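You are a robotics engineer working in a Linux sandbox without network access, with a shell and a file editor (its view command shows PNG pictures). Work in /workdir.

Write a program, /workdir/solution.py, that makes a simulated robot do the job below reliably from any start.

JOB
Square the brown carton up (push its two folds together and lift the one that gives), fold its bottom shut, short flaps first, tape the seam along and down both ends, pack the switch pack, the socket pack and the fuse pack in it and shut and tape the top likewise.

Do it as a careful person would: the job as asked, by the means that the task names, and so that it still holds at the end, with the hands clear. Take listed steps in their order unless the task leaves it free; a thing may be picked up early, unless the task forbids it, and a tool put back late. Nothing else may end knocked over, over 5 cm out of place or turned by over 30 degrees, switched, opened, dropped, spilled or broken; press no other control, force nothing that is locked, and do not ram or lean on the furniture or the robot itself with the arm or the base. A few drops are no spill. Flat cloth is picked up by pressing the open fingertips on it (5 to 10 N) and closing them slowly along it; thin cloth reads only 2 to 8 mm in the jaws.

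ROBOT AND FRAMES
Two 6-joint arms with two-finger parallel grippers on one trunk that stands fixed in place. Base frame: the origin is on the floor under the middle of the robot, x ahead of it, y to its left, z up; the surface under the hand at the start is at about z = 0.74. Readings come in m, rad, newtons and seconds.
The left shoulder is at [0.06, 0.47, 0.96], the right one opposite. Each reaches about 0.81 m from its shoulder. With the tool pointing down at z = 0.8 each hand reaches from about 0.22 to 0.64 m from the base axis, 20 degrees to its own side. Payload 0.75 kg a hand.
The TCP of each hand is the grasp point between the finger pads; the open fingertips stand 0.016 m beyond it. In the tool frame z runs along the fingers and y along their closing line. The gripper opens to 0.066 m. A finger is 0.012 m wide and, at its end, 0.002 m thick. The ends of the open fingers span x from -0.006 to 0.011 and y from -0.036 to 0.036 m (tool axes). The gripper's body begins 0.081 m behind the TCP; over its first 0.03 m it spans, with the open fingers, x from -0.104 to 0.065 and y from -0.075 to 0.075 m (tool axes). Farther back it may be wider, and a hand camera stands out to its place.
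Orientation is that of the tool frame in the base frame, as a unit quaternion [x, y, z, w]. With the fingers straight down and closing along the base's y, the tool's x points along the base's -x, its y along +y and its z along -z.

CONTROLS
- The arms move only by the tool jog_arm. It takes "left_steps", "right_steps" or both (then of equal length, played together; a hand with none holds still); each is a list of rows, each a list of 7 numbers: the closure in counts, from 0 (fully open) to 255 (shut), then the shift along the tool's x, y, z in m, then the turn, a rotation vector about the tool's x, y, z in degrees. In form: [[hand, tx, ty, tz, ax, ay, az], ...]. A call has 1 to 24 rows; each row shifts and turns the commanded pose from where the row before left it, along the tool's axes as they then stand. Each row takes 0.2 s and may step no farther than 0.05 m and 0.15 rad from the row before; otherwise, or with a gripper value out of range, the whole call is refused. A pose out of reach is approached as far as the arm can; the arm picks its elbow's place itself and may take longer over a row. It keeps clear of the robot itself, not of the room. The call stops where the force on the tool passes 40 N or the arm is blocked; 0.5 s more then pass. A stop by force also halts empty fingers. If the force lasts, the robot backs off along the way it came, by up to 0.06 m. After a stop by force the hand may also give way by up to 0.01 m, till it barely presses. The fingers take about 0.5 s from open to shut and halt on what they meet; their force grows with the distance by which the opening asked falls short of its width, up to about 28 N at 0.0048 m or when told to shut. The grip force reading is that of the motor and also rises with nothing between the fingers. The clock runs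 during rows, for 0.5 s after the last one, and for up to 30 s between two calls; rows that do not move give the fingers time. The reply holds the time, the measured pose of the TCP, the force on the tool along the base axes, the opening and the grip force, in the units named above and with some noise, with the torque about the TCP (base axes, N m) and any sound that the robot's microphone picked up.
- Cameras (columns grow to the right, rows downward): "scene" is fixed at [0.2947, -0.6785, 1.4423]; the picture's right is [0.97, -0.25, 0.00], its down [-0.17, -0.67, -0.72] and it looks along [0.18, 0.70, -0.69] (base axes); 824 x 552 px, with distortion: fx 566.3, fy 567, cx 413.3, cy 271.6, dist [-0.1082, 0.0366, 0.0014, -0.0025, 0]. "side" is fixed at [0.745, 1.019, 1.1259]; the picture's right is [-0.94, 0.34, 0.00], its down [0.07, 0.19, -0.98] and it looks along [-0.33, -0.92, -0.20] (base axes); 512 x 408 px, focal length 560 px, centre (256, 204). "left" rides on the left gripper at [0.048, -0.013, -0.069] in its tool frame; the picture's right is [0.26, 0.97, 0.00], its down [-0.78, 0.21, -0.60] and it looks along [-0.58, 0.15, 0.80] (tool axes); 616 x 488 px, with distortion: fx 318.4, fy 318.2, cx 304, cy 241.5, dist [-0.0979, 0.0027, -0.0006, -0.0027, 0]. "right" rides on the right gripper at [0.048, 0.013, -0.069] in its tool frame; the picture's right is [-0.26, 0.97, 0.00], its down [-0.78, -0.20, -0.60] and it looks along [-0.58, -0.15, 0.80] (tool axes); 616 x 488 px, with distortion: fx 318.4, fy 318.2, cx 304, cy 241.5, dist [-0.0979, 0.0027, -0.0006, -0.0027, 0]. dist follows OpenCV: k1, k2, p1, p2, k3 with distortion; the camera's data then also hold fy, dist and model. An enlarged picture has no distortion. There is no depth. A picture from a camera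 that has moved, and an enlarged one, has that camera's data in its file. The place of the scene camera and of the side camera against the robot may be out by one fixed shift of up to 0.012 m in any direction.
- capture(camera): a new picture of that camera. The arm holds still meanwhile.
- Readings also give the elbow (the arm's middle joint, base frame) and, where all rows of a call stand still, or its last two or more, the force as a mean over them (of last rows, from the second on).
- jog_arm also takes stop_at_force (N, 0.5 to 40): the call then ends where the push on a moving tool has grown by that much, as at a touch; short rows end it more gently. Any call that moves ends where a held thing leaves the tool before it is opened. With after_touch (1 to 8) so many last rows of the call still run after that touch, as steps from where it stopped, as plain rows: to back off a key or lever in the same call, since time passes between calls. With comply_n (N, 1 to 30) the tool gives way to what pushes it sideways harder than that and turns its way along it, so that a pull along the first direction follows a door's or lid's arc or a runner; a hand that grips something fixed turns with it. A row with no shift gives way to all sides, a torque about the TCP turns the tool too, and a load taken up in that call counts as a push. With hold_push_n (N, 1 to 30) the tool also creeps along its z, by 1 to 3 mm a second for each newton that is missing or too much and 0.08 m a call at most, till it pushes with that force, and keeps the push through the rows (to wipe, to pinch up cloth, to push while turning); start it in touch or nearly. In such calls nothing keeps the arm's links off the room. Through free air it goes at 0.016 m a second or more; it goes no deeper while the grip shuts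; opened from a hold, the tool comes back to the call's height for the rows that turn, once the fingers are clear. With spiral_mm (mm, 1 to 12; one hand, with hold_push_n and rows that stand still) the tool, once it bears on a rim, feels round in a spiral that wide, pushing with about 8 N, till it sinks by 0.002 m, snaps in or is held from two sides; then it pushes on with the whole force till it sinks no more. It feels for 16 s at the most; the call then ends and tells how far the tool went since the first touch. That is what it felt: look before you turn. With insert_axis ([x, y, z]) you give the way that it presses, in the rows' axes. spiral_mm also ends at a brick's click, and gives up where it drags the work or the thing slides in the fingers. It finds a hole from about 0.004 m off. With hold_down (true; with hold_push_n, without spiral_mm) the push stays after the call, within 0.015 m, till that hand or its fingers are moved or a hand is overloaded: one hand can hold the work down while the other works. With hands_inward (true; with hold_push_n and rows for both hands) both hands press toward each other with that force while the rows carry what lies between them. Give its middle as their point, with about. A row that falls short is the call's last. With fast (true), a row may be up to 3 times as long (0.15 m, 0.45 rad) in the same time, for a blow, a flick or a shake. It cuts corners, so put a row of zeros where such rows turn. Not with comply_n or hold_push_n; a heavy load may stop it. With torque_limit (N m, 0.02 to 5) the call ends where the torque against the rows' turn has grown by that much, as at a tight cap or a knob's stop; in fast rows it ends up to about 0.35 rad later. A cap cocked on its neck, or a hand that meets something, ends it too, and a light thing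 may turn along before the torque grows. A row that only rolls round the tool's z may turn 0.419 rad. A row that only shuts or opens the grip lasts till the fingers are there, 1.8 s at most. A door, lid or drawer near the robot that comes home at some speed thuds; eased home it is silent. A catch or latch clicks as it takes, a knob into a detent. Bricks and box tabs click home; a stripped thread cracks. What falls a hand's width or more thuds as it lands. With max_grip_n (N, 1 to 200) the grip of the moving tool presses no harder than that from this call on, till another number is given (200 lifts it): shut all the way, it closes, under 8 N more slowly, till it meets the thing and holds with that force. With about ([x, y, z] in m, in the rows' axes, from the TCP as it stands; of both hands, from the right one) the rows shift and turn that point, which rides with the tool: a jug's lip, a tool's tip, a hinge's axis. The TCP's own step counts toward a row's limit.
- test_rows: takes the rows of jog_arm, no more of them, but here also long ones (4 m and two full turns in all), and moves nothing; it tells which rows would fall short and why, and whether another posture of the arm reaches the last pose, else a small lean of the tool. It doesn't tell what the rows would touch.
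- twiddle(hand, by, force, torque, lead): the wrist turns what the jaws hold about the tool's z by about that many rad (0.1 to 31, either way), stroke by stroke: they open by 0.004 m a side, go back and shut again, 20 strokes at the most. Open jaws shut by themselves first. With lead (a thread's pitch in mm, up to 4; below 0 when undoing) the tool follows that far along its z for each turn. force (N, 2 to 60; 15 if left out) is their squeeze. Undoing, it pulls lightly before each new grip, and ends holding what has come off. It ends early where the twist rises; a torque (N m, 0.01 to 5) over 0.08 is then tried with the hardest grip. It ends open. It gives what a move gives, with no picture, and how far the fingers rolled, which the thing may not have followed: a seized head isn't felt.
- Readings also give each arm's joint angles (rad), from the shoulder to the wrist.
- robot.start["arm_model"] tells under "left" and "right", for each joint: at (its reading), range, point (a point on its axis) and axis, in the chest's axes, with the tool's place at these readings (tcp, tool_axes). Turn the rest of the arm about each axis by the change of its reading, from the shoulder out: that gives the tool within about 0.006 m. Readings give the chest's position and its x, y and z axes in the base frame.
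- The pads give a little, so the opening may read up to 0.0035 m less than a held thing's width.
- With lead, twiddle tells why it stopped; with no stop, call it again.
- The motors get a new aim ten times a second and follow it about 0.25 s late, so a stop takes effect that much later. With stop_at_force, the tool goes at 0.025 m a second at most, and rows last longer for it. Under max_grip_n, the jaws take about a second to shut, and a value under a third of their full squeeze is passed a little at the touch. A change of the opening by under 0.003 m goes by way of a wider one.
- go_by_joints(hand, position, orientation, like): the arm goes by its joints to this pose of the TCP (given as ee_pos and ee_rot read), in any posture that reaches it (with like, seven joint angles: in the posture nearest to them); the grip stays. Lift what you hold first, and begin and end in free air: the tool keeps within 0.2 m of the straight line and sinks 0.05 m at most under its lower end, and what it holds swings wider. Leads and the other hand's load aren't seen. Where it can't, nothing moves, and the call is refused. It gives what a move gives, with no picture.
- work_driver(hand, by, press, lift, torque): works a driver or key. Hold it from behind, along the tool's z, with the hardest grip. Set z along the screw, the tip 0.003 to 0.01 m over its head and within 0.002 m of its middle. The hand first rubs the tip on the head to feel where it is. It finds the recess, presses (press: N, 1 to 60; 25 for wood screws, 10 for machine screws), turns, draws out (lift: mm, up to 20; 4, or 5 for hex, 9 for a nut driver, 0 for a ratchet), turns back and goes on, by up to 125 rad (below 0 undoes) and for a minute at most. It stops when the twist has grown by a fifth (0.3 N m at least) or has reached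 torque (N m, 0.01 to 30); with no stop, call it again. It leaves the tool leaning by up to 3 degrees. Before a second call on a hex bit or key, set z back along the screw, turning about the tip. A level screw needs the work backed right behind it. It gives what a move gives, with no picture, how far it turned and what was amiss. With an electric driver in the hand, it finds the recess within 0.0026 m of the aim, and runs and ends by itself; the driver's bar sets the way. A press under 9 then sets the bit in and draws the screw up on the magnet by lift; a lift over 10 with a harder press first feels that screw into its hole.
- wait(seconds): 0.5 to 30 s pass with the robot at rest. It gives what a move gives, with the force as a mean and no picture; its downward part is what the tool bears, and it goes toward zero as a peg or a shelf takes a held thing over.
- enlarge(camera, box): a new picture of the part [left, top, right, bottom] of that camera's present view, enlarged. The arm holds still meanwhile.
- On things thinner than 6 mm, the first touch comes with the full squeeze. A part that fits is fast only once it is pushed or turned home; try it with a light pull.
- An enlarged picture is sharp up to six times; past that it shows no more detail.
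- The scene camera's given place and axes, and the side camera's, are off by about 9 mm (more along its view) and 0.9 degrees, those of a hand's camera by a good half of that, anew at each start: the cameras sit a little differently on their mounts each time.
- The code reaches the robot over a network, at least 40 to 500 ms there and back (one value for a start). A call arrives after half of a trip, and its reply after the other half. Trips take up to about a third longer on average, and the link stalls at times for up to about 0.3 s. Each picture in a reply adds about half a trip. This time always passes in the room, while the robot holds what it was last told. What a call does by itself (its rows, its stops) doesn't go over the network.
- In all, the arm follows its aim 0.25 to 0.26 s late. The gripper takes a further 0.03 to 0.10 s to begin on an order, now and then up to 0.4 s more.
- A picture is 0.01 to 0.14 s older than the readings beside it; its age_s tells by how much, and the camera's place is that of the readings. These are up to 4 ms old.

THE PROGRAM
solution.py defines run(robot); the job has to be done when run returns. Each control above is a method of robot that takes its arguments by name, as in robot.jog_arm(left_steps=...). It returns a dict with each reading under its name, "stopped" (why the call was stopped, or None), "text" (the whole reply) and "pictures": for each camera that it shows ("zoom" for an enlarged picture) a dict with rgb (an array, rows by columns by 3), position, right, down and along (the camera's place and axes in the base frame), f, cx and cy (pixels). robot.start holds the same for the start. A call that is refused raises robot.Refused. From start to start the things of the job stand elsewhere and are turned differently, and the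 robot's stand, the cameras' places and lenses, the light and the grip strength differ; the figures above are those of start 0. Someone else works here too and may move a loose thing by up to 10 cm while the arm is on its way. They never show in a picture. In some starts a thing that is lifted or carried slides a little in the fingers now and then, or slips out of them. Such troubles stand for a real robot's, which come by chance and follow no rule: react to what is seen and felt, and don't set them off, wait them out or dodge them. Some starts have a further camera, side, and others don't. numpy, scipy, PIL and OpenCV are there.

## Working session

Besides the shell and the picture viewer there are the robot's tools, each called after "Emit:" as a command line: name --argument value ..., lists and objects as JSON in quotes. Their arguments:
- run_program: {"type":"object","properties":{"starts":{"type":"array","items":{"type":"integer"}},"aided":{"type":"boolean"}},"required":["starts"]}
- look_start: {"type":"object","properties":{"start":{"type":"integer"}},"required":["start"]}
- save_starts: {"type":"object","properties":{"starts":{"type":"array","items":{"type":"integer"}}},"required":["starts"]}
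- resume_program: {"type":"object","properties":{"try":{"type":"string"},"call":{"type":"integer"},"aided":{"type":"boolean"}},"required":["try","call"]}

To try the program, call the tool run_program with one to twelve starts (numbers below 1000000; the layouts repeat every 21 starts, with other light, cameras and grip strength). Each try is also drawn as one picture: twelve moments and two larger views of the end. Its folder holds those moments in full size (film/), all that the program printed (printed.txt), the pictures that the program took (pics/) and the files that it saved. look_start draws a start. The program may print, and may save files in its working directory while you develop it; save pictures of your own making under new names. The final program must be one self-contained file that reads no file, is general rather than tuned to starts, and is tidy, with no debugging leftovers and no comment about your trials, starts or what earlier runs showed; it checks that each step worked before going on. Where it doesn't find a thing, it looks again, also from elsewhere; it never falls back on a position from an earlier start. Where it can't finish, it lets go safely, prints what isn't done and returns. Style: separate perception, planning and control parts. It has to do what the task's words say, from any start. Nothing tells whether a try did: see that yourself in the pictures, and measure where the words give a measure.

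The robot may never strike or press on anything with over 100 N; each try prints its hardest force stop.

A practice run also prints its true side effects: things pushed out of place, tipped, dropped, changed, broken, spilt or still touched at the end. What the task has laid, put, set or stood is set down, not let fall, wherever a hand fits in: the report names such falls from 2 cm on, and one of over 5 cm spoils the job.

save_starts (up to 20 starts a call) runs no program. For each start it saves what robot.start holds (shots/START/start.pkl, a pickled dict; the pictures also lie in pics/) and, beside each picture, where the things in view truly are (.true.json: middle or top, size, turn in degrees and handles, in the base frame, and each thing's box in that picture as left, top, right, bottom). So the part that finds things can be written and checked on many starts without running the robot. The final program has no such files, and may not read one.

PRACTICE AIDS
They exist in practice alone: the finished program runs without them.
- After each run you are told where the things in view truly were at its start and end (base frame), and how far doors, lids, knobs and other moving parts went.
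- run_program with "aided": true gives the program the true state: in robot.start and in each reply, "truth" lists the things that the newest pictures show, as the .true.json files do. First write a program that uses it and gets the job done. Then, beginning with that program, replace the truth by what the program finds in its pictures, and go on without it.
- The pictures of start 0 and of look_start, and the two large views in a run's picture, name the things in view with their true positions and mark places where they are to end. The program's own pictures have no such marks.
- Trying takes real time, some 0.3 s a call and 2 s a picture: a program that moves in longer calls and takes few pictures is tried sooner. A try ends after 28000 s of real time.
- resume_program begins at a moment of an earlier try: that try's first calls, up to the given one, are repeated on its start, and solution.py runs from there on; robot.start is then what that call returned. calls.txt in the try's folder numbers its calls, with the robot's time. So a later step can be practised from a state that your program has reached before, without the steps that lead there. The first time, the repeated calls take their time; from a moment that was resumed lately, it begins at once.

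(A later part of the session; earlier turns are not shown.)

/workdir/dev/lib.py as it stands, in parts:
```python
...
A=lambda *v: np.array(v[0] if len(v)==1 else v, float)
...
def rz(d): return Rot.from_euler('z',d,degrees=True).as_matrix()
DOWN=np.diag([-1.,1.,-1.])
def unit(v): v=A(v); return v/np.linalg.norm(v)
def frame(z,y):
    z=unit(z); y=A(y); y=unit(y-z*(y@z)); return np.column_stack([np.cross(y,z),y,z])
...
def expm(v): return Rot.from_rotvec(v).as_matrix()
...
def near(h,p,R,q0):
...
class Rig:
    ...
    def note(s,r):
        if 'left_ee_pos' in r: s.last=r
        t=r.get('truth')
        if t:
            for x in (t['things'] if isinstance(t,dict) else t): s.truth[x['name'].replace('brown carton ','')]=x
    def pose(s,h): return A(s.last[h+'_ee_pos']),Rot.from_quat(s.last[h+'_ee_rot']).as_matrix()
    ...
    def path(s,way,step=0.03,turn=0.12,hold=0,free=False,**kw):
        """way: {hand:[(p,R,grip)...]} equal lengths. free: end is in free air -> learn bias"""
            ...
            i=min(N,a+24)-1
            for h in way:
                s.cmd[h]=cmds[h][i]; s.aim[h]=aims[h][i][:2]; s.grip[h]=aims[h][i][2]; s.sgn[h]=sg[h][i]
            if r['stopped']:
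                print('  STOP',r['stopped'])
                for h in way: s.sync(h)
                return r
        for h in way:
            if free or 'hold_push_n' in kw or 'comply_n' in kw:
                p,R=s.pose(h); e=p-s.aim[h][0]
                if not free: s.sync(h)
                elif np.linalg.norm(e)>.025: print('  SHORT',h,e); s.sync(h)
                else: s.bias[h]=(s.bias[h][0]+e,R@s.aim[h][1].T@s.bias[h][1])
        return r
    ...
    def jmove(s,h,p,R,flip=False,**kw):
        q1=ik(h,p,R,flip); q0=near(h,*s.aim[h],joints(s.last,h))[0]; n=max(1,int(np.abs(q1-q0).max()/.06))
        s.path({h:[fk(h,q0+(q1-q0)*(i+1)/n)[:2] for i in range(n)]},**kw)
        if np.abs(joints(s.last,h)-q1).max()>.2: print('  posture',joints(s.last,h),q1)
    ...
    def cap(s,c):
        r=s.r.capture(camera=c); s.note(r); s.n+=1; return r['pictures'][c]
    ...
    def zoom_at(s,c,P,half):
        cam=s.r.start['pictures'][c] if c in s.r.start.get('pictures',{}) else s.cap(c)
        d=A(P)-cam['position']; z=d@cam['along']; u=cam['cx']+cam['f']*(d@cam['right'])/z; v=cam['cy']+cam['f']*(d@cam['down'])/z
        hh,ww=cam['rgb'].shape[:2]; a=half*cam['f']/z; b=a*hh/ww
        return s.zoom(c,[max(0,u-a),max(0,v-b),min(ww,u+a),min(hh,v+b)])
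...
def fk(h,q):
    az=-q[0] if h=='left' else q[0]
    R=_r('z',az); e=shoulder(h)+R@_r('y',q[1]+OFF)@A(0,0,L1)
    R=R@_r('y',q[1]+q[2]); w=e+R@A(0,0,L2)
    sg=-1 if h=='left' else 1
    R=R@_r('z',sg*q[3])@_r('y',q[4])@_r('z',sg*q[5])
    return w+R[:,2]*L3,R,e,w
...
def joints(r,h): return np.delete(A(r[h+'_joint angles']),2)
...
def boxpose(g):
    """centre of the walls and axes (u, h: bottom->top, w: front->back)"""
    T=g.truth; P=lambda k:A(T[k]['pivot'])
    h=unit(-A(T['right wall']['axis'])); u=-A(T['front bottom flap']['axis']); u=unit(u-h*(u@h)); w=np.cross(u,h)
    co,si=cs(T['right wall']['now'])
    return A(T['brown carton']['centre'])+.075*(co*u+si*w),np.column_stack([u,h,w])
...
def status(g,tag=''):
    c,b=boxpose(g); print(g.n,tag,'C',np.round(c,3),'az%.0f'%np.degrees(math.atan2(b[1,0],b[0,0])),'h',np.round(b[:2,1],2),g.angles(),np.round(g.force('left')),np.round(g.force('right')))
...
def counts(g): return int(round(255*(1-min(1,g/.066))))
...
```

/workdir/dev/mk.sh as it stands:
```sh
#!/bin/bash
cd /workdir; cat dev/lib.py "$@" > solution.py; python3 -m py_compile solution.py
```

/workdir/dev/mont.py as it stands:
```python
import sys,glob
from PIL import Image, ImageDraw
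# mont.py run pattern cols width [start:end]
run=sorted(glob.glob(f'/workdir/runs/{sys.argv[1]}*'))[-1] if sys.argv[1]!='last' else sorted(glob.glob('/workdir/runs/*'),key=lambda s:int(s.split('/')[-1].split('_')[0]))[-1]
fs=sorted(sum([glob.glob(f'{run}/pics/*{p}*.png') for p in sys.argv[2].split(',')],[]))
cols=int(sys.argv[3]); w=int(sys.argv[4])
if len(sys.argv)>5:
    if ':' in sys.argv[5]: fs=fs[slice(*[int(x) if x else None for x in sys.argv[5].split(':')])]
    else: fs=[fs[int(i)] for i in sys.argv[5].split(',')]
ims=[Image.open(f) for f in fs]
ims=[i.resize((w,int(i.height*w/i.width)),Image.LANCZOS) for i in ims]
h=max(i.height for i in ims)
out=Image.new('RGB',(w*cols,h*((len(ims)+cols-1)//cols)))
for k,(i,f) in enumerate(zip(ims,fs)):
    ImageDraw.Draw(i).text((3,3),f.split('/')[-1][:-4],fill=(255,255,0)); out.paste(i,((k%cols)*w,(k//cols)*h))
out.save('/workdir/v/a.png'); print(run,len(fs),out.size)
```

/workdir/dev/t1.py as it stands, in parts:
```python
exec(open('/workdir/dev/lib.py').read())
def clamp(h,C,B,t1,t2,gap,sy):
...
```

Emit:
resume_program --try "026_start19" --call 76 --aided true

```text
start 19: the program crashed; ended at 191 s after 22 calls; force stops 0; side effects: none; picture: runs/032_start19/film.png
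truly, at the start (base frame, m): brown carton middle [0.363, -0.089, 0.742], turned -87.0 degrees; switch pack middle [0.452, 0.159, 0.757], turned -175.0 degrees; brown carton inside top [0.318, -0.091, 0.818], turned -87.0 degrees; socket pack middle [0.61, 0.132, 0.759], turned 118.0 degrees; fuse pack middle [0.63, -0.096, 0.757], turned 72.0 degrees; brown carton back wall middle [0.371, -0.238, 0.751], turned to 178.0 degrees (shut 90.0, open 0.0); brown carton right wall middle [0.373, -0.274, 0.744], turned to 2.0 degrees (shut 90.0, open 0.0); brown carton back bottom flap middle [0.282, -0.243, 0.751], turned to 0.0 degrees (shut 90.0, open 0.0); brown carton back top flap middle [0.46, -0.234, 0.751], turned to 0.0 degrees (shut 90.0, open 0.0); brown carton right bottom flap middle [0.288, -0.278, 0.744], turned to -0.0 degrees (shut 90.0, open 0.0); brown carton right top flap middle [0.458, -0.269, 0.744], turned to -0.0 degrees (shut 90.0, open 0.0); brown carton left wall middle [0.361, -0.054, 0.748], turned to 2.0 degrees (shut 90.0, open 0.0); brown carton front bottom flap middle [0.274, -0.094, 0.742], turned to 0.0 degrees (shut 90.0, open 0.0); brown carton front top flap middle [0.452, -0.084, 0.742], turned to 0.0 degrees (shut 90.0, open 0.0); brown carton left bottom flap middle [0.276, -0.058, 0.748], turned to 0.0 degrees (shut 90.0, open 0.0); brown carton left top flap middle [0.446, -0.049, 0.748], turned to 0.0 degrees (shut 90.0, open 0.0)
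truly, at the end (base frame, m): brown carton middle [0.423, -0.153, 0.866], turned 8.0 degrees; switch pack middle [0.452, 0.159, 0.757], turned -175.0 degrees; brown carton inside top [0.413, -0.077, 0.911], turned 8.0 degrees; socket pack middle [0.61, 0.132, 0.759], turned 118.0 degrees; fuse pack middle [0.63, -0.096, 0.757], turned 72.0 degrees; brown carton left bottom flap middle [0.324, -0.09, 0.948], turned to 23.0 degrees (shut 90.0, open 0.0); brown carton front bottom flap middle [0.423, -0.153, 0.955], turned to -1.3 degrees (shut 90.0, open 0.0); brown carton back bottom flap middle [0.416, 0.001, 0.955], turned to 0.0 degrees (shut 90.0, open 0.0); brown carton left wall middle [0.309, -0.091, 0.866], turned to 84.5 degrees (shut 90.0, open 0.0); brown carton back wall middle [0.416, 0.001, 0.866], turned to 95.5 degrees (shut 90.0, open 0.0); brown carton right bottom flap middle [0.53, -0.061, 0.951], turned to 0.0 degrees (shut 90.0, open 0.0); brown carton left top flap middle [0.31, -0.091, 0.782], turned to 1.1 degrees (shut 90.0, open 0.0); brown carton right wall middle [0.53, -0.06, 0.866], turned to 84.5 degrees (shut 90.0, open 0.0); brown carton front top flap middle [0.423, -0.153, 0.778], turned to -0.4 degrees (shut 90.0, open 0.0); brown carton back top flap middle [0.416, 0.0, 0.778], turned to 1.4 degrees (shut 90.0, open 0.0); brown carton right top flap middle [0.531, -0.061, 0.782], turned to -1.2 degrees (shut 90.0, open 0.0)
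truly, parts that move: brown carton back wall turns from 90 (shut) to 0 (open) degrees: 178 at the start, 95.3 to 178 on the way, 95.5 at the end; brown carton right wall turns from 90 (shut) to 0 (open) degrees: 2 at the start, 2 to 84.7 on the way, 84.5 at the end; brown carton back bottom flap turns from 90 (shut) to 0 (open) degrees: 0 at the start, 0 to 0 on the way, 0 at the end; brown carton back top flap turns from 90 (shut) to 0 (open) degrees: 0 at the start, -0.3 to 5.2 on the way, 1.4 at the end; brown carton right bottom flap turns from 90 (shut) to 0 (open) degrees: -0 at the start, -0 to -0 on the way, 0 at the end; brown carton right top flap turns from 90 (shut) to 0 (open) degrees: -0 at the start, -1.2 to -0 on the way, -1.2 at the end; brown carton left wall turns from 90 (shut) to 0 (open) degrees: 2 at the start, 2 to 84.7 on the way, 84.5 at the end; brown carton front bottom flap turns from 90 (shut) to 0 (open) degrees: 0 at the start, -5.7 to 0.2 on the way, -1.3 at the end
2  C [ 0.379 -0.077  0.866] az9 h [-0. -0.] ftf=1 ltf=1 rtf=-1 rw=78 [ 2. -2.  0.] [ 0.  0. -4.]
[ 1.063  0.194  1.395 -0.017  1.532  2.679]
10 0 C [ 0.375 -0.078  0.866] az8 h [-0. -0.] lbf=2 ltf=1 rtf=-1 rw=78 [ 1. -1.  2.] [2. 4. 5.]
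11 55 C [ 0.382 -0.08   0.874] az5 h [-0.06  0.03] fbf=-6 ftf=2 lbf=51 ltf=1 rtf=-1 rw=82 [ 0. -2. -0.] [-11.  -7.   2.]
12 60 C [ 0.399 -0.081  0.866] az7 h [-0. -0.] fbf=-1 ftf=1 lbf=40 ltf=1 rtf=-1 rw=85 [ 1. -1.  1.] [8. 6. 0.]
13 65 C [ 0.402 -0.081  0.866] az7 h [-0. -0.] fbf=-1 ftf=1 lbf=33 ltf=1 rtf=-1 rw=85 [-1. -0.  1.] [10.  8.  1.]
14 72 C [ 0.41  -0.08   0.866] az7 h [-0. -0.] fbf=-1 ftf=1 lbf=26 ltf=1 rtf=-1 rw=85 [-0. -0.  0.] [8. 8. 0.]
15 90 C [ 0.419 -0.079  0.866] az8 h [-0. -0.] fbf=-1 ftf=1 lbf=24 ltf=1 rtf=-1 rw=84 [ 0. -1. -0.] [6. 7. 2.]
16 105 C [ 0.422 -0.078  0.866] az8 h [-0. -0.] btf=1 fbf=-1 lbf=23 ltf=1 rtf=-1 rw=84 [ 0. -1.  0.] [6. 6. 4.]
17 120 C [ 0.422 -0.075  0.866] az8 h [-0. -0.] btf=3 fbf=-1 ftf=-2 lbf=23 ltf=1 rtf=-1 rw=84 [ 1. -1.  0.] [ 2.  2. 19.]
18 135 C [ 0.421 -0.072  0.866] az8 h [-0. -0.] btf=5 fbf=-1 ftf=-4 lbf=23 ltf=1 rtf=-1 rw=84 [-0. -1.  0.] [ 4.  3. 27.]
21  C [ 0.42  -0.078  0.866] az8 h [-0. -0.] btf=1 fbf=-1 lbf=23 ltf=1 rtf=-1 rw=84 [ 0. -1. -1.] [ 0. -1. -4.]
Traceback (most recent call last):
  File "solution.py", line 180, in run
    g.jmove('right',p,R); g.go('right',p,R,40,free=True); print(joints(g.last,'right'))
    ~~~~~~~^^^^^^^^^^^^^
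  File "solution.py", line 96, in jmove
    q1=ik(h,p,R,flip); q0=near(h,*s.aim[h],joints(s.last,h))[0]; n=max(1,int(np.abs(q1-q0).max()/.06))
                                                                                    ~~^~~
TypeError: unsupported operand type(s) for -: 'NoneType' and 'float'
```

```bash
cd /workdir
python3 - <<'EOF'
s=open('/workdir/dev/lib.py').read()
s=s.replace("if free or 'hold_push_n' in kw or 'comply_n' in kw:","if free or ('hold_push_n' in kw and 'hands_inward' not in kw) or 'comply_n' in kw:")
s+='''
def clamp(h,C,B,t1,t2,gap,op=.066):
    u,hh,w=B.T; n=u if h=='left' else -u; sy=-1 if h=='left' else 1
    R=frame(n,sy*w); R=expm(np.cross(n,-w)*math.radians(t1))@expm(np.cross(n,-Z)*math.radians(t2))@R
    return C-n*gap+op/2*w-R@A(.002,sy*op/2,.016),R,counts(op)
def errs(g): return [np.round((g.pose(h)[0]-g.aim[h][0])*1000) for h in H]
'''
open('/workdir/dev/lib.py','w').write(s)
EOF
cat > dev/e18.py <<'EOF'
def run(robot):
    g=Rig(robot); g.cap('scene'); status(g)
    C,B=boxpose(g); u=B[:,0]
    def go(keys,**kw):
        g.path({h:[clamp(h,*k) for k in keys] for h in H},**kw); status(g); print('    ',errs(g))
    hi=dict(hands_inward=True,hold_push_n=3)
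    go([(C+.12*Z,B,35,0,.17)],free=True)
    go([(C+.01*Z,B,20,0,.135)],free=True)
    C=C+.01*Z
    go([(C,B,20,0,.118)],step=.008)
    go([(C,B,20,0,.118)],hold=8,**hi)
    C1=A(.38,-.09,C[2]+.11)
    go([(C+.04*Z,B,15,0,.118),(C1,B,0,0,.118)],**hi)
    Bs=[expm(-u*math.radians(f))@B for f in (30,60,90)]
    go([(C1,b,0,0,.118) for b in Bs],**hi)
    B2=rz(-45-np.degrees(math.atan2(u[1],u[0])))@Bs[-1]
    C2=A(.38,-.09,.74+.126)
    go([(C2+.04*Z,B2,0,35,.118)],**hi)
    go([(C2-.002*Z,B2,0,35,.118)],step=.008,**hi)
    go([(C2,B2,0,35,.145)],step=.01)
    go([(C2+.16*Z,B2,0,50,.17)],free=True)
    g.zoom_at('scene',C+.05*Z,.28)
EOF
dev/mk.sh dev/e18.py
```

```text
(no output)
```

Emit:
resume_program --try "018_start19" --call 35 --aided true

```text
start 19: the program ran to its end; ended at 102 s after 13 calls; force stops 0; side effects: none; picture: runs/033_start19/film.png
truly, at the start (base frame, m): brown carton middle [0.363, -0.089, 0.742], turned -87.0 degrees; switch pack middle [0.452, 0.159, 0.757], turned -175.0 degrees; brown carton inside top [0.318, -0.091, 0.818], turned -87.0 degrees; socket pack middle [0.61, 0.132, 0.759], turned 118.0 degrees; fuse pack middle [0.63, -0.096, 0.757], turned 72.0 degrees; brown carton back wall middle [0.371, -0.238, 0.751], turned to 178.0 degrees (shut 90.0, open 0.0); brown carton right wall middle [0.373, -0.274, 0.744], turned to 2.0 degrees (shut 90.0, open 0.0); brown carton back bottom flap middle [0.282, -0.243, 0.751], turned to 0.0 degrees (shut 90.0, open 0.0); brown carton back top flap middle [0.46, -0.234, 0.751], turned to 0.0 degrees (shut 90.0, open 0.0); brown carton right bottom flap middle [0.288, -0.278, 0.744], turned to -0.0 degrees (shut 90.0, open 0.0); brown carton right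 top flap middle [0.458, -0.269, 0.744], turned to -0.0 degrees (shut 90.0, open 0.0); brown carton left wall middle [0.361, -0.054, 0.748], turned to 2.0 degrees (shut 90.0, open 0.0); brown carton front bottom flap middle [0.274, -0.094, 0.742], turned to 0.0 degrees (shut 90.0, open 0.0); brown carton front top flap middle [0.452, -0.084, 0.742], turned to 0.0 degrees (shut 90.0, open 0.0); brown carton left bottom flap middle [0.276, -0.058, 0.748], turned to 0.0 degrees (shut 90.0, open 0.0); brown carton left top flap middle [0.446, -0.049, 0.748], turned to 0.0 degrees (shut 90.0, open 0.0)
truly, at the end (base frame, m): brown carton middle [0.299, -0.147, 0.866], turned -51.0 degrees; switch pack middle [0.452, 0.159, 0.757], turned -175.0 degrees; brown carton inside top [0.359, -0.099, 0.911], turned -51.0 degrees; socket pack middle [0.61, 0.132, 0.759], turned 118.0 degrees; fuse pack middle [0.63, -0.096, 0.757], turned 72.0 degrees; brown carton right bottom flap middle [0.436, -0.197, 0.951], turned to -0.0 degrees (shut 90.0, open 0.0); brown carton left bottom flap middle [0.296, -0.022, 0.951], turned to 0.0 degrees (shut 90.0, open 0.0); brown carton right wall middle [0.437, -0.197, 0.866], turned to 79.8 degrees (shut 90.0, open 0.0); brown carton left wall middle [0.296, -0.022, 0.866], turned to 79.8 degrees (shut 90.0, open 0.0); brown carton back bottom flap middle [0.433, -0.072, 0.955], turned to 0.0 degrees (shut 90.0, open 0.0); brown carton front bottom flap middle [0.299, -0.147, 0.955], turned to 0.4 degrees (shut 90.0, open 0.0); brown carton back wall middle [0.433, -0.072, 0.866], turned to 100.2 degrees (shut 90.0, open 0.0); brown carton left top flap middle [0.297, -0.023, 0.782], turned to 1.1 degrees (shut 90.0, open 0.0); brown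 carton right top flap middle [0.437, -0.197, 0.782], turned to -1.2 degrees (shut 90.0, open 0.0); brown carton back top flap middle [0.434, -0.072, 0.778], turned to -0.5 degrees (shut 90.0, open 0.0); brown carton front top flap middle [0.3, -0.146, 0.778], turned to 1.4 degrees (shut 90.0, open 0.0)
truly, parts that move: brown carton back wall turns from 90 (shut) to 0 (open) degrees: 178 at the start, 87.5 to 178 on the way, 100.2 at the end; brown carton right wall turns from 90 (shut) to 0 (open) degrees: 2 at the start, 2 to 92.5 on the way, 79.8 at the end; brown carton back bottom flap turns from 90 (shut) to 0 (open) degrees: 0 at the start, 0 to 0 on the way, 0 at the end; brown carton back top flap turns from 90 (shut) to 0 (open) degrees: 0 at the start, -0.5 to 0 on the way, -0.5 at the end; brown carton right bottom flap turns from 90 (shut) to 0 (open) degrees: -0 at the start, -0 to -0 on the way, -0 at the end; brown carton right top flap turns from 90 (shut) to 0 (open) degrees: -0 at the start, -1.3 to -0 on the way, -1.2 at the end; brown carton left wall turns from 90 (shut) to 0 (open) degrees: 2 at the start, 2 to 92.5 on the way, 79.8 at the end; brown carton front bottom flap turns from 90 (shut) to 0 (open) degrees: 0 at the start, 0 to 0.4 on the way, 0.4 at the end
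1  C [ 0.339 -0.097  0.817] az-83 h [0.99 0.12] ftf=1 ltf=1 rtf=-1 rw=92 [ 0. -1.  1.] [ 2.  1. -3.]
2  C [ 0.339 -0.097  0.817] az-83 h [0.99 0.12] ftf=1 ltf=1 rtf=-1 rw=92 [ 5. -2. -4.] [-7.  1.  0.]
     [array([-0.,  1., -2.]), array([1., 1., 3.])]
3  C [ 0.339 -0.097  0.817] az-83 h [0.99 0.12] ftf=1 ltf=1 rtf=-1 rw=92 [-3.  4.  4.] [-5. -2.  4.]
     [array([ 1., -0.,  1.]), array([0., 3., 1.])]
4  C [ 0.339 -0.101  0.817] az-83 h [0.99 0.12] ftf=1 ltf=1 rtf=-1 rw=89 [-3.  5.  4.] [ 2. -1.  2.]
     [array([1., 0., 0.]), array([ 2., -0.,  1.])]
5  C [ 0.341 -0.104  0.817] az-83 h [0.99 0.13] ftf=1 ltf=1 rtf=-1 rw=88 [-3.  6.  6.] [ 1. -4.  2.]
     [array([ 2., -4.,  0.]), array([5., 1., 1.])]
6  C [ 0.378 -0.103  0.922] az-83 h [0.99 0.12] ftf=1 ltf=1 rtf=-1 rw=85 [-7.  8.  3.] [-4. -6.  2.]
     [array([ 3., -7., -4.]), array([ 5., -1., -2.])]
7  C [ 0.367 -0.106  0.932] az-74 h [-0.05 -0.3 ] ftf=1 ltf=1 rtf=-1 rw=78 [ 0.  6. -0.] [ 4. -7. -4.]
     [array([ 6., -3., -5.]), array([ 7., -3., -1.])]
  UNREACH left [0.3155 0.0183 0.9216] (array([ 1.0577,  0.2955,  2.1661, -3.1324,  0.5081,  0.0459]), np.False_)
8  C [ 0.37  -0.114  0.906] az-53 h [ 0.15 -0.25] ftf=1 ltf=1 rtf=-1 rw=80 [-1.  4. -7.] [-6. -6.  2.]
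     [array([29., 13., -7.]), array([-19., -23.,   6.])]
9  C [ 0.372 -0.116  0.884] az-52 h [ 0.08 -0.17] ftf=2 ltf=1 rtf=-1 rw=77 [-8.  9.  6.] [ 1. -8.  4.]
     [array([32., 10., 16.]), array([-15., -24.,  16.])]
10  C [ 0.365 -0.111  0.866] az-51 h [-0. -0.] ftf=1 ltf=1 rtf=-1 rw=80 [ 4. -6. -6.] [-10.  -1.   3.]
     [array([39., 10., 14.]), array([-38.,  -7.,   7.])]
  UNREACH right [ 0.5086 -0.2186  1.037 ] None
  SHORT left [ 0.0377  0.0386 -0.0339]
  SHORT right [-0.0341 -0.0321 -0.0385]
11  C [ 0.365 -0.111  0.866] az-51 h [-0. -0.] ftf=1 ltf=1 rtf=-1 rw=80 [-1. -2. -2.] [ 4.  0. -3.]
     [array([0., 0., 0.]), array([0., 0., 0.])]
```

```bash
cd /workdir; ls runs/033_start19/film; cat runs/033_start19/calls.txt | tail -14
```

```text
00_59s.png
01_80s.png
02_80s.png
03_80s.png
04_85s.png
05_85s.png
06_94s.png
07_94s.png
08_102s.png
09_102s.png
10_102s.png
11_102s.png
35 79.4 s wait
36 79.7 s capture
37 81.7 s jog_arm
38 83.6 s jog_arm
39 85.0 s jog_arm
40 87.6 s jog_arm
41 89.5 s jog_arm
42 93.5 s jog_arm
43 95.4 s jog_arm
44 97.2 s jog_arm
45 98.7 s jog_arm
46 101.4 s jog_arm
47 101.7 s capture
48 102.2 s enlarge
```

View /workdir/runs/033_start19/film.png

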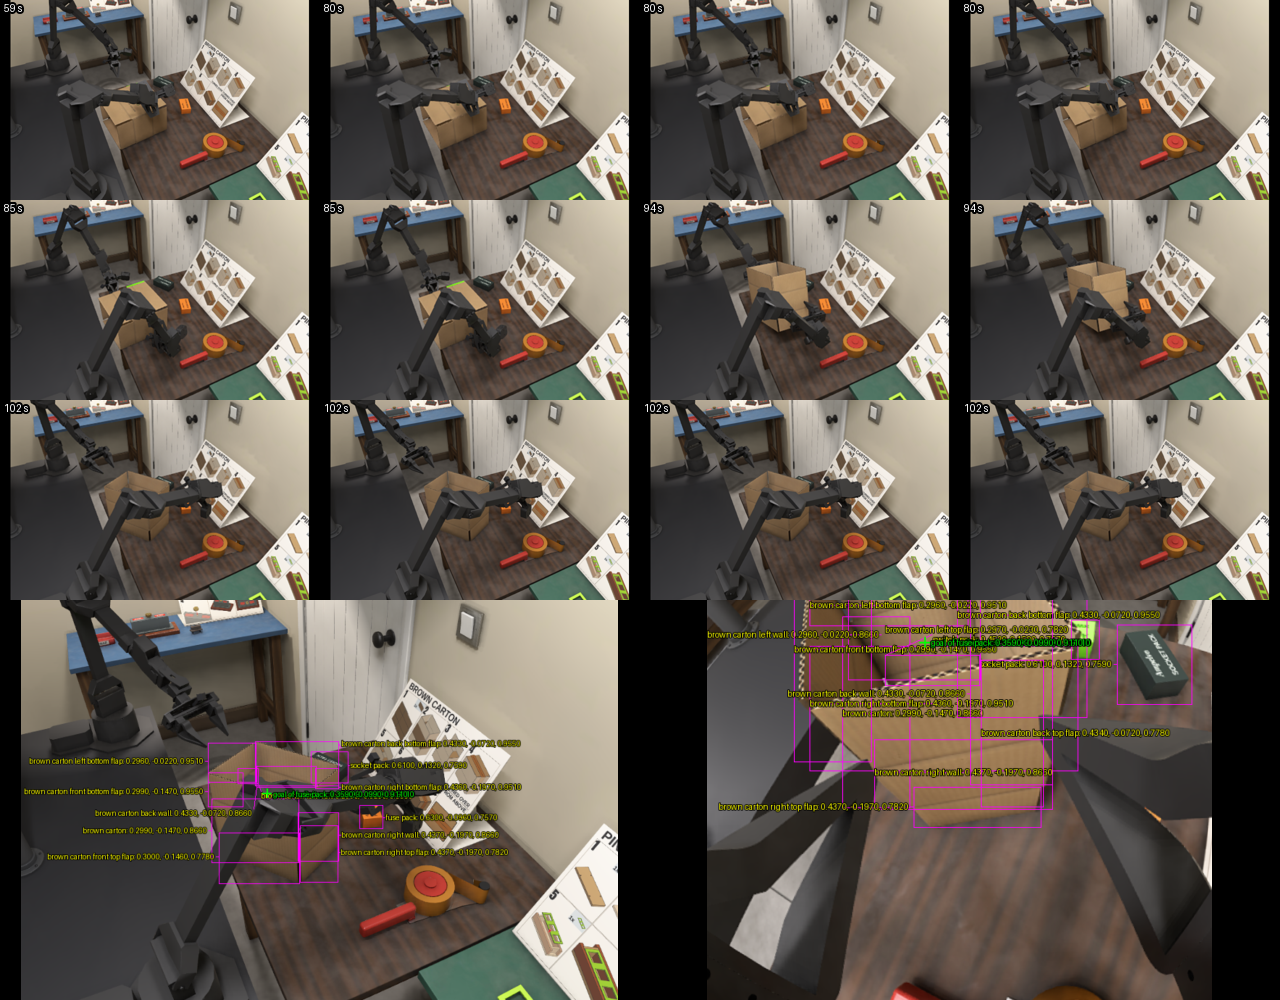

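```bash
cd /workdir
cat > dev/e19.py <<'EOF'
def run(robot):
    g=Rig(robot); rng=np.random.default_rng(1); data=[]
    for h in H:
        sg=1 if h=='left' else -1; o='right' if h=='left' else 'left'
        g.go(o,[.15,-.35*sg,1.15],DOWN,free=True); g.go(h,[.3,.2*sg,1.1],DOWN,free=True)
        c=robot.start['pictures'][h]; p0,R0=A(robot.start[h+'_ee_pos']),Rot.from_quat(robot.start[h+'_ee_rot']).as_matrix()
        Rc=R0.T@np.column_stack([c['right'],c['down'],c['along']]); pc=R0.T@(A(c['position'])-p0)
        n=0
        while n<26:
            cam=A(rng.uniform(.22,.5),sg*rng.uniform(-.05,.35),rng.uniform(.98,1.15)); tgt=A(.47,0,.74)+rng.normal(0,.04,3)*A(1,1,0)
            a=unit(tgt-cam); M=frame(a,rng.normal(size=3)); R=M@Rc.T; p=cam-R@pc
            if p[2]<.93 or R[2,2]>0.1: continue
            q0=joints(g.last,h); qa=near(h,p,R,q0)
            if qa is None or not qa[1] or abs(qa[0][4])<.3 or qa[0][1]>1.0: continue
            q=qa[0]; line=[fk(h,q0+(q-q0)*k/10) for k in range(11)]
            if min(min(l[0][2],l[3][2]) for l in line)<.92 or max(l[0][0] for l in line)>.6 or np.abs(q-q0).max()>2.2: continue
            g.jmove(h,p,R,flip=q[4]<0,hold=2)
            r=robot.capture(camera=h); g.note(r); pic=r['pictures'][h]
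            data.append((h,{k:v for k,v in g.last.items() if k.startswith(h)},{k:v for k,v in pic.items() if k!='rgb'},r['truth'],g.sgn[h].copy())); n+=1
    pickle.dump((data,robot.start['arm_model']),open('cal.pkl','wb')); print(r['truth'] if len(str(r['truth']))<900 else str(r['truth'])[:900])
EOF
dev/mk.sh dev/e19.py
```

```text
(no output)
```

Emit:
run_program --starts '[19,3,8]' --aided true

```text
start 19: the program ran to its end; ended at 375 s after 138 calls; force stops 0; side effects: none; picture: runs/034_start19/film.png
truly, at the start (base frame, m): brown carton middle [0.363, -0.089, 0.742], turned -87.0 degrees; switch pack middle [0.452, 0.159, 0.757], turned -175.0 degrees; brown carton inside top [0.318, -0.091, 0.818], turned -87.0 degrees; socket pack middle [0.61, 0.132, 0.759], turned 118.0 degrees; fuse pack middle [0.63, -0.096, 0.757], turned 72.0 degrees; brown carton back wall middle [0.371, -0.238, 0.751], turned to 178.0 degrees (shut 90.0, open 0.0); brown carton right wall middle [0.373, -0.274, 0.744], turned to 2.0 degrees (shut 90.0, open 0.0); brown carton back bottom flap middle [0.282, -0.243, 0.751], turned to 0.0 degrees (shut 90.0, open 0.0); brown carton back top flap middle [0.46, -0.234, 0.751], turned to 0.0 degrees (shut 90.0, open 0.0); brown carton right bottom flap middle [0.288, -0.278, 0.744], turned to -0.0 degrees (shut 90.0, open 0.0); brown carton right top flap middle [0.458, -0.269, 0.744], turned to -0.0 degrees (shut 90.0, open 0.0); brown carton left wall middle [0.361, -0.054, 0.748], turned to 2.0 degrees (shut 90.0, open 0.0); brown carton front bottom flap middle [0.274, -0.094, 0.742], turned to 0.0 degrees (shut 90.0, open 0.0); brown carton front top flap middle [0.452, -0.084, 0.742],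 turned to 0.0 degrees (shut 90.0, open 0.0); brown carton left bottom flap middle [0.276, -0.058, 0.748], turned to 0.0 degrees (shut 90.0, open 0.0); brown carton left top flap middle [0.446, -0.049, 0.748], turned to 0.0 degrees (shut 90.0, open 0.0)
truly, at the end (base frame, m): brown carton middle [0.363, -0.089, 0.742], turned -87.0 degrees; switch pack middle [0.452, 0.159, 0.757], turned -175.0 degrees; brown carton inside top [0.318, -0.091, 0.818], turned -87.0 degrees; socket pack middle [0.61, 0.132, 0.759], turned 118.0 degrees; fuse pack middle [0.63, -0.096, 0.757], turned 72.0 degrees; brown carton left bottom flap middle [0.276, -0.058, 0.748], turned to 0.0 degrees (shut 90.0, open 0.0); brown carton front bottom flap middle [0.274, -0.094, 0.742], turned to 0.0 degrees (shut 90.0, open 0.0); brown carton left wall middle [0.361, -0.054, 0.748], turned to 2.0 degrees (shut 90.0, open 0.0); brown carton back bottom flap middle [0.282, -0.243, 0.751], turned to 0.0 degrees (shut 90.0, open 0.0); brown carton back wall middle [0.371, -0.238, 0.751], turned to 178.0 degrees (shut 90.0, open 0.0); brown carton right bottom flap middle [0.288, -0.278, 0.744], turned to -0.0 degrees (shut 90.0, open 0.0); brown carton left top flap middle [0.446, -0.049, 0.748], turned to 0.0 degrees (shut 90.0, open 0.0); brown carton front top flap middle [0.452, -0.084, 0.742], turned to 0.0 degrees (shut 90.0, open 0.0); brown carton right wall middle [0.373, -0.274, 0.744], turned to 2.0 degrees (shut 90.0, open 0.0); brown carton back top flap middle [0.46, -0.234, 0.751], turned to 0.0 degrees (shut 90.0, open 0.0); brown carton right top flap middle [0.458, -0.269, 0.744], turned to -0.0 degrees (shut 90.0, open 0.0)
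truly, parts that move: brown carton back wall turns from 90 (shut) to 0 (open) degrees: 178 at the start, 178 to 178 on the way, 178 at the end; brown carton right wall turns from 90 (shut) to 0 (open) degrees: 2 at the start, 2 to 2 on the way, 2 at the end; brown carton back bottom flap turns from 90 (shut) to 0 (open) degrees: 0 at the start, 0 to 0 on the way, 0 at the end; brown carton back top flap turns from 90 (shut) to 0 (open) degrees: 0 at the start, 0 to 0 on the way, 0 at the end; brown carton right bottom flap turns from 90 (shut) to 0 (open) degrees: -0 at the start, -0 to -0 on the way, -0 at the end; brown carton right top flap turns from 90 (shut) to 0 (open) degrees: -0 at the start, -0 to -0 on the way, -0 at the end; brown carton left wall turns from 90 (shut) to 0 (open) degrees: 2 at the start, 2 to 2 on the way, 2 at the end; brown carton front bottom flap turns from 90 (shut) to 0 (open) degrees: 0 at the start, 0 to 0 on the way, 0 at the end
  posture [ 0.841 -0.082  2.269  1.314 -0.021  1.967] [0.2373 0.377  1.9    1.7339 1.1431 0.5642]
  SHORT left [ 0.0588 -0.2847  0.0865]
[{'name': 'brown carton', 'centre': [0.363, -0.089, 0.742], 'size': [0.22, 0.101, 0.004], 'yaw': -87.0, 'tilt': 0, 'foot_top_z': [0.74, 0.743]}, {'name': 'switch pack', 'centre': [0.452, 0.159, 0.757], 'size': [0.115, 0.056, 0.034], 'yaw': -175.0, 'tilt': 0, 'foot_top_z': [0.74, 0.774]}, {'name': 'brown carton inside', 'top': [0.318, -0.091, 0.818], 'size': [0.208, 0.138], 'yaw': -87.0}, {'name': 'socket pack', 'centre': [0.61, 0.132, 0.759], 'size': [0.115, 0.056, 0.038], 'yaw': 118.0, 'tilt': 0, 'foot_top_z': [0.74, 0.778]}, {'name': 'fuse pack', 'centre': [0.63, -0.096, 0.757], 'size': [0.085, 0.05, 0.034], 'yaw': 72.0, 'tilt': 0, 'foot_top_z': [0.74, 0.774]}, {'name':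 'brown carton left bottom flap', 'centre': [0.276, -0.058, 0.748], 'handles': [[0.248, -0.084, 0.749]], 'moves': 'turns', 'axis': [0.05, -1.0, 0.03], 'pivot': [0.314, -0.056, 0.748], 'now': 0.0, 'shut_open': [90.0, 0.0]

start 3: the simulator could not run this start; take another

start 8: the program ran to its end; ended at 371 s after 141 calls; force stops 0; side effects: none; picture: runs/034_start8/film.png
truly, at the start (base frame, m): brown carton middle [0.392, -0.045, 0.742], turned -90.0 degrees; switch pack middle [0.325, 0.151, 0.757], turned -132.0 degrees; brown carton inside top [0.348, -0.045, 0.818], turned -90.0 degrees; socket pack middle [0.5, 0.174, 0.759], turned 172.0 degrees; fuse pack middle [0.576, 0.073, 0.757], turned 143.0 degrees; brown carton back wall middle [0.392, -0.195, 0.751], turned to 178.0 degrees (shut 90.0, open 0.0); brown carton back bottom flap middle [0.303, -0.195, 0.751], turned to 0.0 degrees (shut 90.0, open 0.0); brown carton back top flap middle [0.481, -0.195, 0.751], turned to 0.0 degrees (shut 90.0, open 0.0); brown carton right wall middle [0.392, -0.23, 0.744], turned to 2.0 degrees (shut 90.0, open 0.0); brown carton left wall middle [0.392, -0.01, 0.748], turned to 2.0 degrees (shut 90.0, open 0.0); brown carton right bottom flap middle [0.307, -0.23, 0.744], turned to -0.0 degrees (shut 90.0, open 0.0); brown carton right top flap middle [0.477, -0.23, 0.744], turned to -0.0 degrees (shut 90.0, open 0.0); brown carton front bottom flap middle [0.304, -0.045, 0.742], turned to 0.0 degrees (shut 90.0, open 0.0); brown carton front top flap middle [0.481, -0.045, 0.742], turned to 0.0 degrees (shut 90.0, open 0.0); brown carton left bottom flap middle [0.307, -0.01, 0.748], turned to 0.0 degrees (shut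 90.0, open 0.0); brown carton left top flap middle [0.477, -0.01, 0.748], turned to 0.0 degrees (shut 90.0, open 0.0)
truly, at the end (base frame, m): brown carton middle [0.392, -0.045, 0.742], turned -90.0 degrees; switch pack middle [0.325, 0.151, 0.757], turned -132.0 degrees; brown carton inside top [0.348, -0.045, 0.818], turned -90.0 degrees; socket pack middle [0.5, 0.174, 0.759], turned 172.0 degrees; fuse pack middle [0.576, 0.073, 0.757], turned 143.0 degrees; brown carton back top flap middle [0.481, -0.195, 0.751], turned to 0.0 degrees (shut 90.0, open 0.0); carton leaflet middle [0.799, -0.102, 0.873], turned -91.0 degrees; brown carton right top flap middle [0.477, -0.23, 0.744], turned to -0.0 degrees (shut 90.0, open 0.0); brown carton front top flap middle [0.481, -0.045, 0.742], turned to 0.0 degrees (shut 90.0, open 0.0); brown carton left top flap middle [0.477, -0.01, 0.748], turned to 0.0 degrees (shut 90.0, open 0.0); brown carton back wall middle [0.392, -0.195, 0.751], turned to 178.0 degrees (shut 90.0, open 0.0); brown carton right wall middle [0.392, -0.23, 0.744], turned to 2.0 degrees (shut 90.0, open 0.0); brown carton left wall middle [0.392, -0.01, 0.748], turned to 2.0 degrees (shut 90.0, open 0.0); red tape gun middle [0.57, -0.429, 0.769], turned 11.0 degrees; brown carton back bottom flap middle [0.303, -0.195, 0.751], turned to 0.0 degrees (shut 90.0, open 0.0); brown carton right bottom flap middle [0.307, -0.23, 0.744], turned to -0.0 degrees (shut 90.0, open 0.0)
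truly, parts that move: brown carton back wall turns from 90 (shut) to 0 (open) degrees: 178 at the start, 178 to 178 on the way, 178 at the end; brown carton back bottom flap turns from 90 (shut) to 0 (open) degrees: 0 at the start, 0 to 0 on the way, 0 at the end; brown carton back top flap turns from 90 (shut) to 0 (open) degrees: 0 at the start, 0 to 0 on the way, 0 at the end; brown carton right wall turns from 90 (shut) to 0 (open) degrees: 2 at the start, 2 to 2 on the way, 2 at the end; brown carton left wall turns from 90 (shut) to 0 (open) degrees: 2 at the start, 2 to 2 on the way, 2 at the end; brown carton right bottom flap turns from 90 (shut) to 0 (open) degrees: -0 at the start, -0 to -0 on the way, -0 at the end; brown carton right top flap turns from 90 (shut) to 0 (open) degrees: -0 at the start, -0 to -0 on the way, -0 at the end; brown carton front bottom flap turns from 90 (shut) to 0 (open) degrees: 0 at the start, 0 to 0 on the way, 0 at the end
  UNREACH left [0.2344 0.2739 1.0841] (array([ 1.4713, -0.3115,  2.087 ,  2.2556, -1.6775,  3.0769]), np.False_)
  SHORT left [ 0.0864 -0.0733 -0.0667]
  posture [ 0.52   0.058  2.049 -1.112  0.009 -1.356] [ 0.6644  0.206   1.592   0.1988  1.2268 -0.5568]
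  posture [ 0.087  0.017  2.546 -0.888 -1.173 -2.688] [ 1.0748  0.1739  1.3638 -0.4929  1.5573 -0.7994]
  posture [ 0.279  0.85   0.747 -2.288 -1.768 -2.934] [ 0.6199  0.2377  2.4204 -0.3878 -0.9753 -2.8658]
  posture [ 0.038  0.342  1.649 -1.908 -1.449 -2.831] [ 0.9382 -0.303   2.3616 -1.3714  0.4012 -1.0329]
  posture [ 0.127  0.271  1.796 -2.098 -1.321 -3.06 ] [ 0.7164  0.8258  0.8102 -2.5899 -1.288  -1.7329]
  posture [ 0.127  0.264  1.796 -2.114 -1.325 -3.06 ] [ 0.7369  0.0447  1.5902 -2.7017 -1.2892 -2.257 ]
  posture [ 0.267  0.855  1.126 -1.82  -1.066 -1.686] [ 0.6541  0.5597  1.2351 -2.5123 -0.8991 -1.1554]
[{'name': 'brown carton', 'centre': [0.392, -0.045, 0.742], 'size': [0.22, 0.101, 0.004], 'yaw': -90.0, 'tilt': 0, 'foot_top_z': [0.74, 0.743]}, {'name': 'switch pack', 'centre': [0.325, 0.151, 0.757], 'size': [0.115, 0.056, 0.034], 'yaw': -132.0, 'tilt': 0, 'foot_top_z': [0.74, 0.774]}, {'name': 'brown carton inside', 'top': [0.348, -0.045, 0.818], 'size': [0.208, 0.138], 'yaw': -90.0}, {'name': 'socket pack', 'centre': [0.5, 0.174, 0.759], 'size': [0.115, 0.056, 0.038], 'yaw': 172.0, 'tilt': 0, 'foot_top_z': [0.74, 0.778]}, {'name': 'fuse pack', 'centre': [0.576, 0.073, 0.757], 'size': [0.085, 0.05, 0.034], 'yaw': 143.0, 'tilt': 0, 'foot_top_z': [0.74, 0.774]}, {'name': 'brown carton back top flap', 'centre': [0.481, -0.195, 0.751], 'handles': [[0.511, -0.195, 0.751]], 'moves': 'turns', 'axis': [0.0, 1.0, 0.0], 'pivot': [0.443, -0.195, 0.751], 'now': 0.0, 'shut_open': [90.0, 0.0]}, {'n
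```

```bash
cd /workdir; ls runs/034_start19 runs/034_start19/pics | head -20; python3 dev/mont.py 034_start19 left,right 4 400 2,5,9,14,20,25,30,34,38,42,46,50
```

```text
runs/034_start19:
cal.pkl
calls.txt
film
film.png
pics
printed.txt
solution.py

runs/034_start19/pics:
000_left.json
000_left.png
000_right.json
000_right.png
000_scene.json
000_scene.png
000_side.json
000_side.png
005_left.json
005_left.png
/workdir/runs/034_start19 12 (1600, 948)
```

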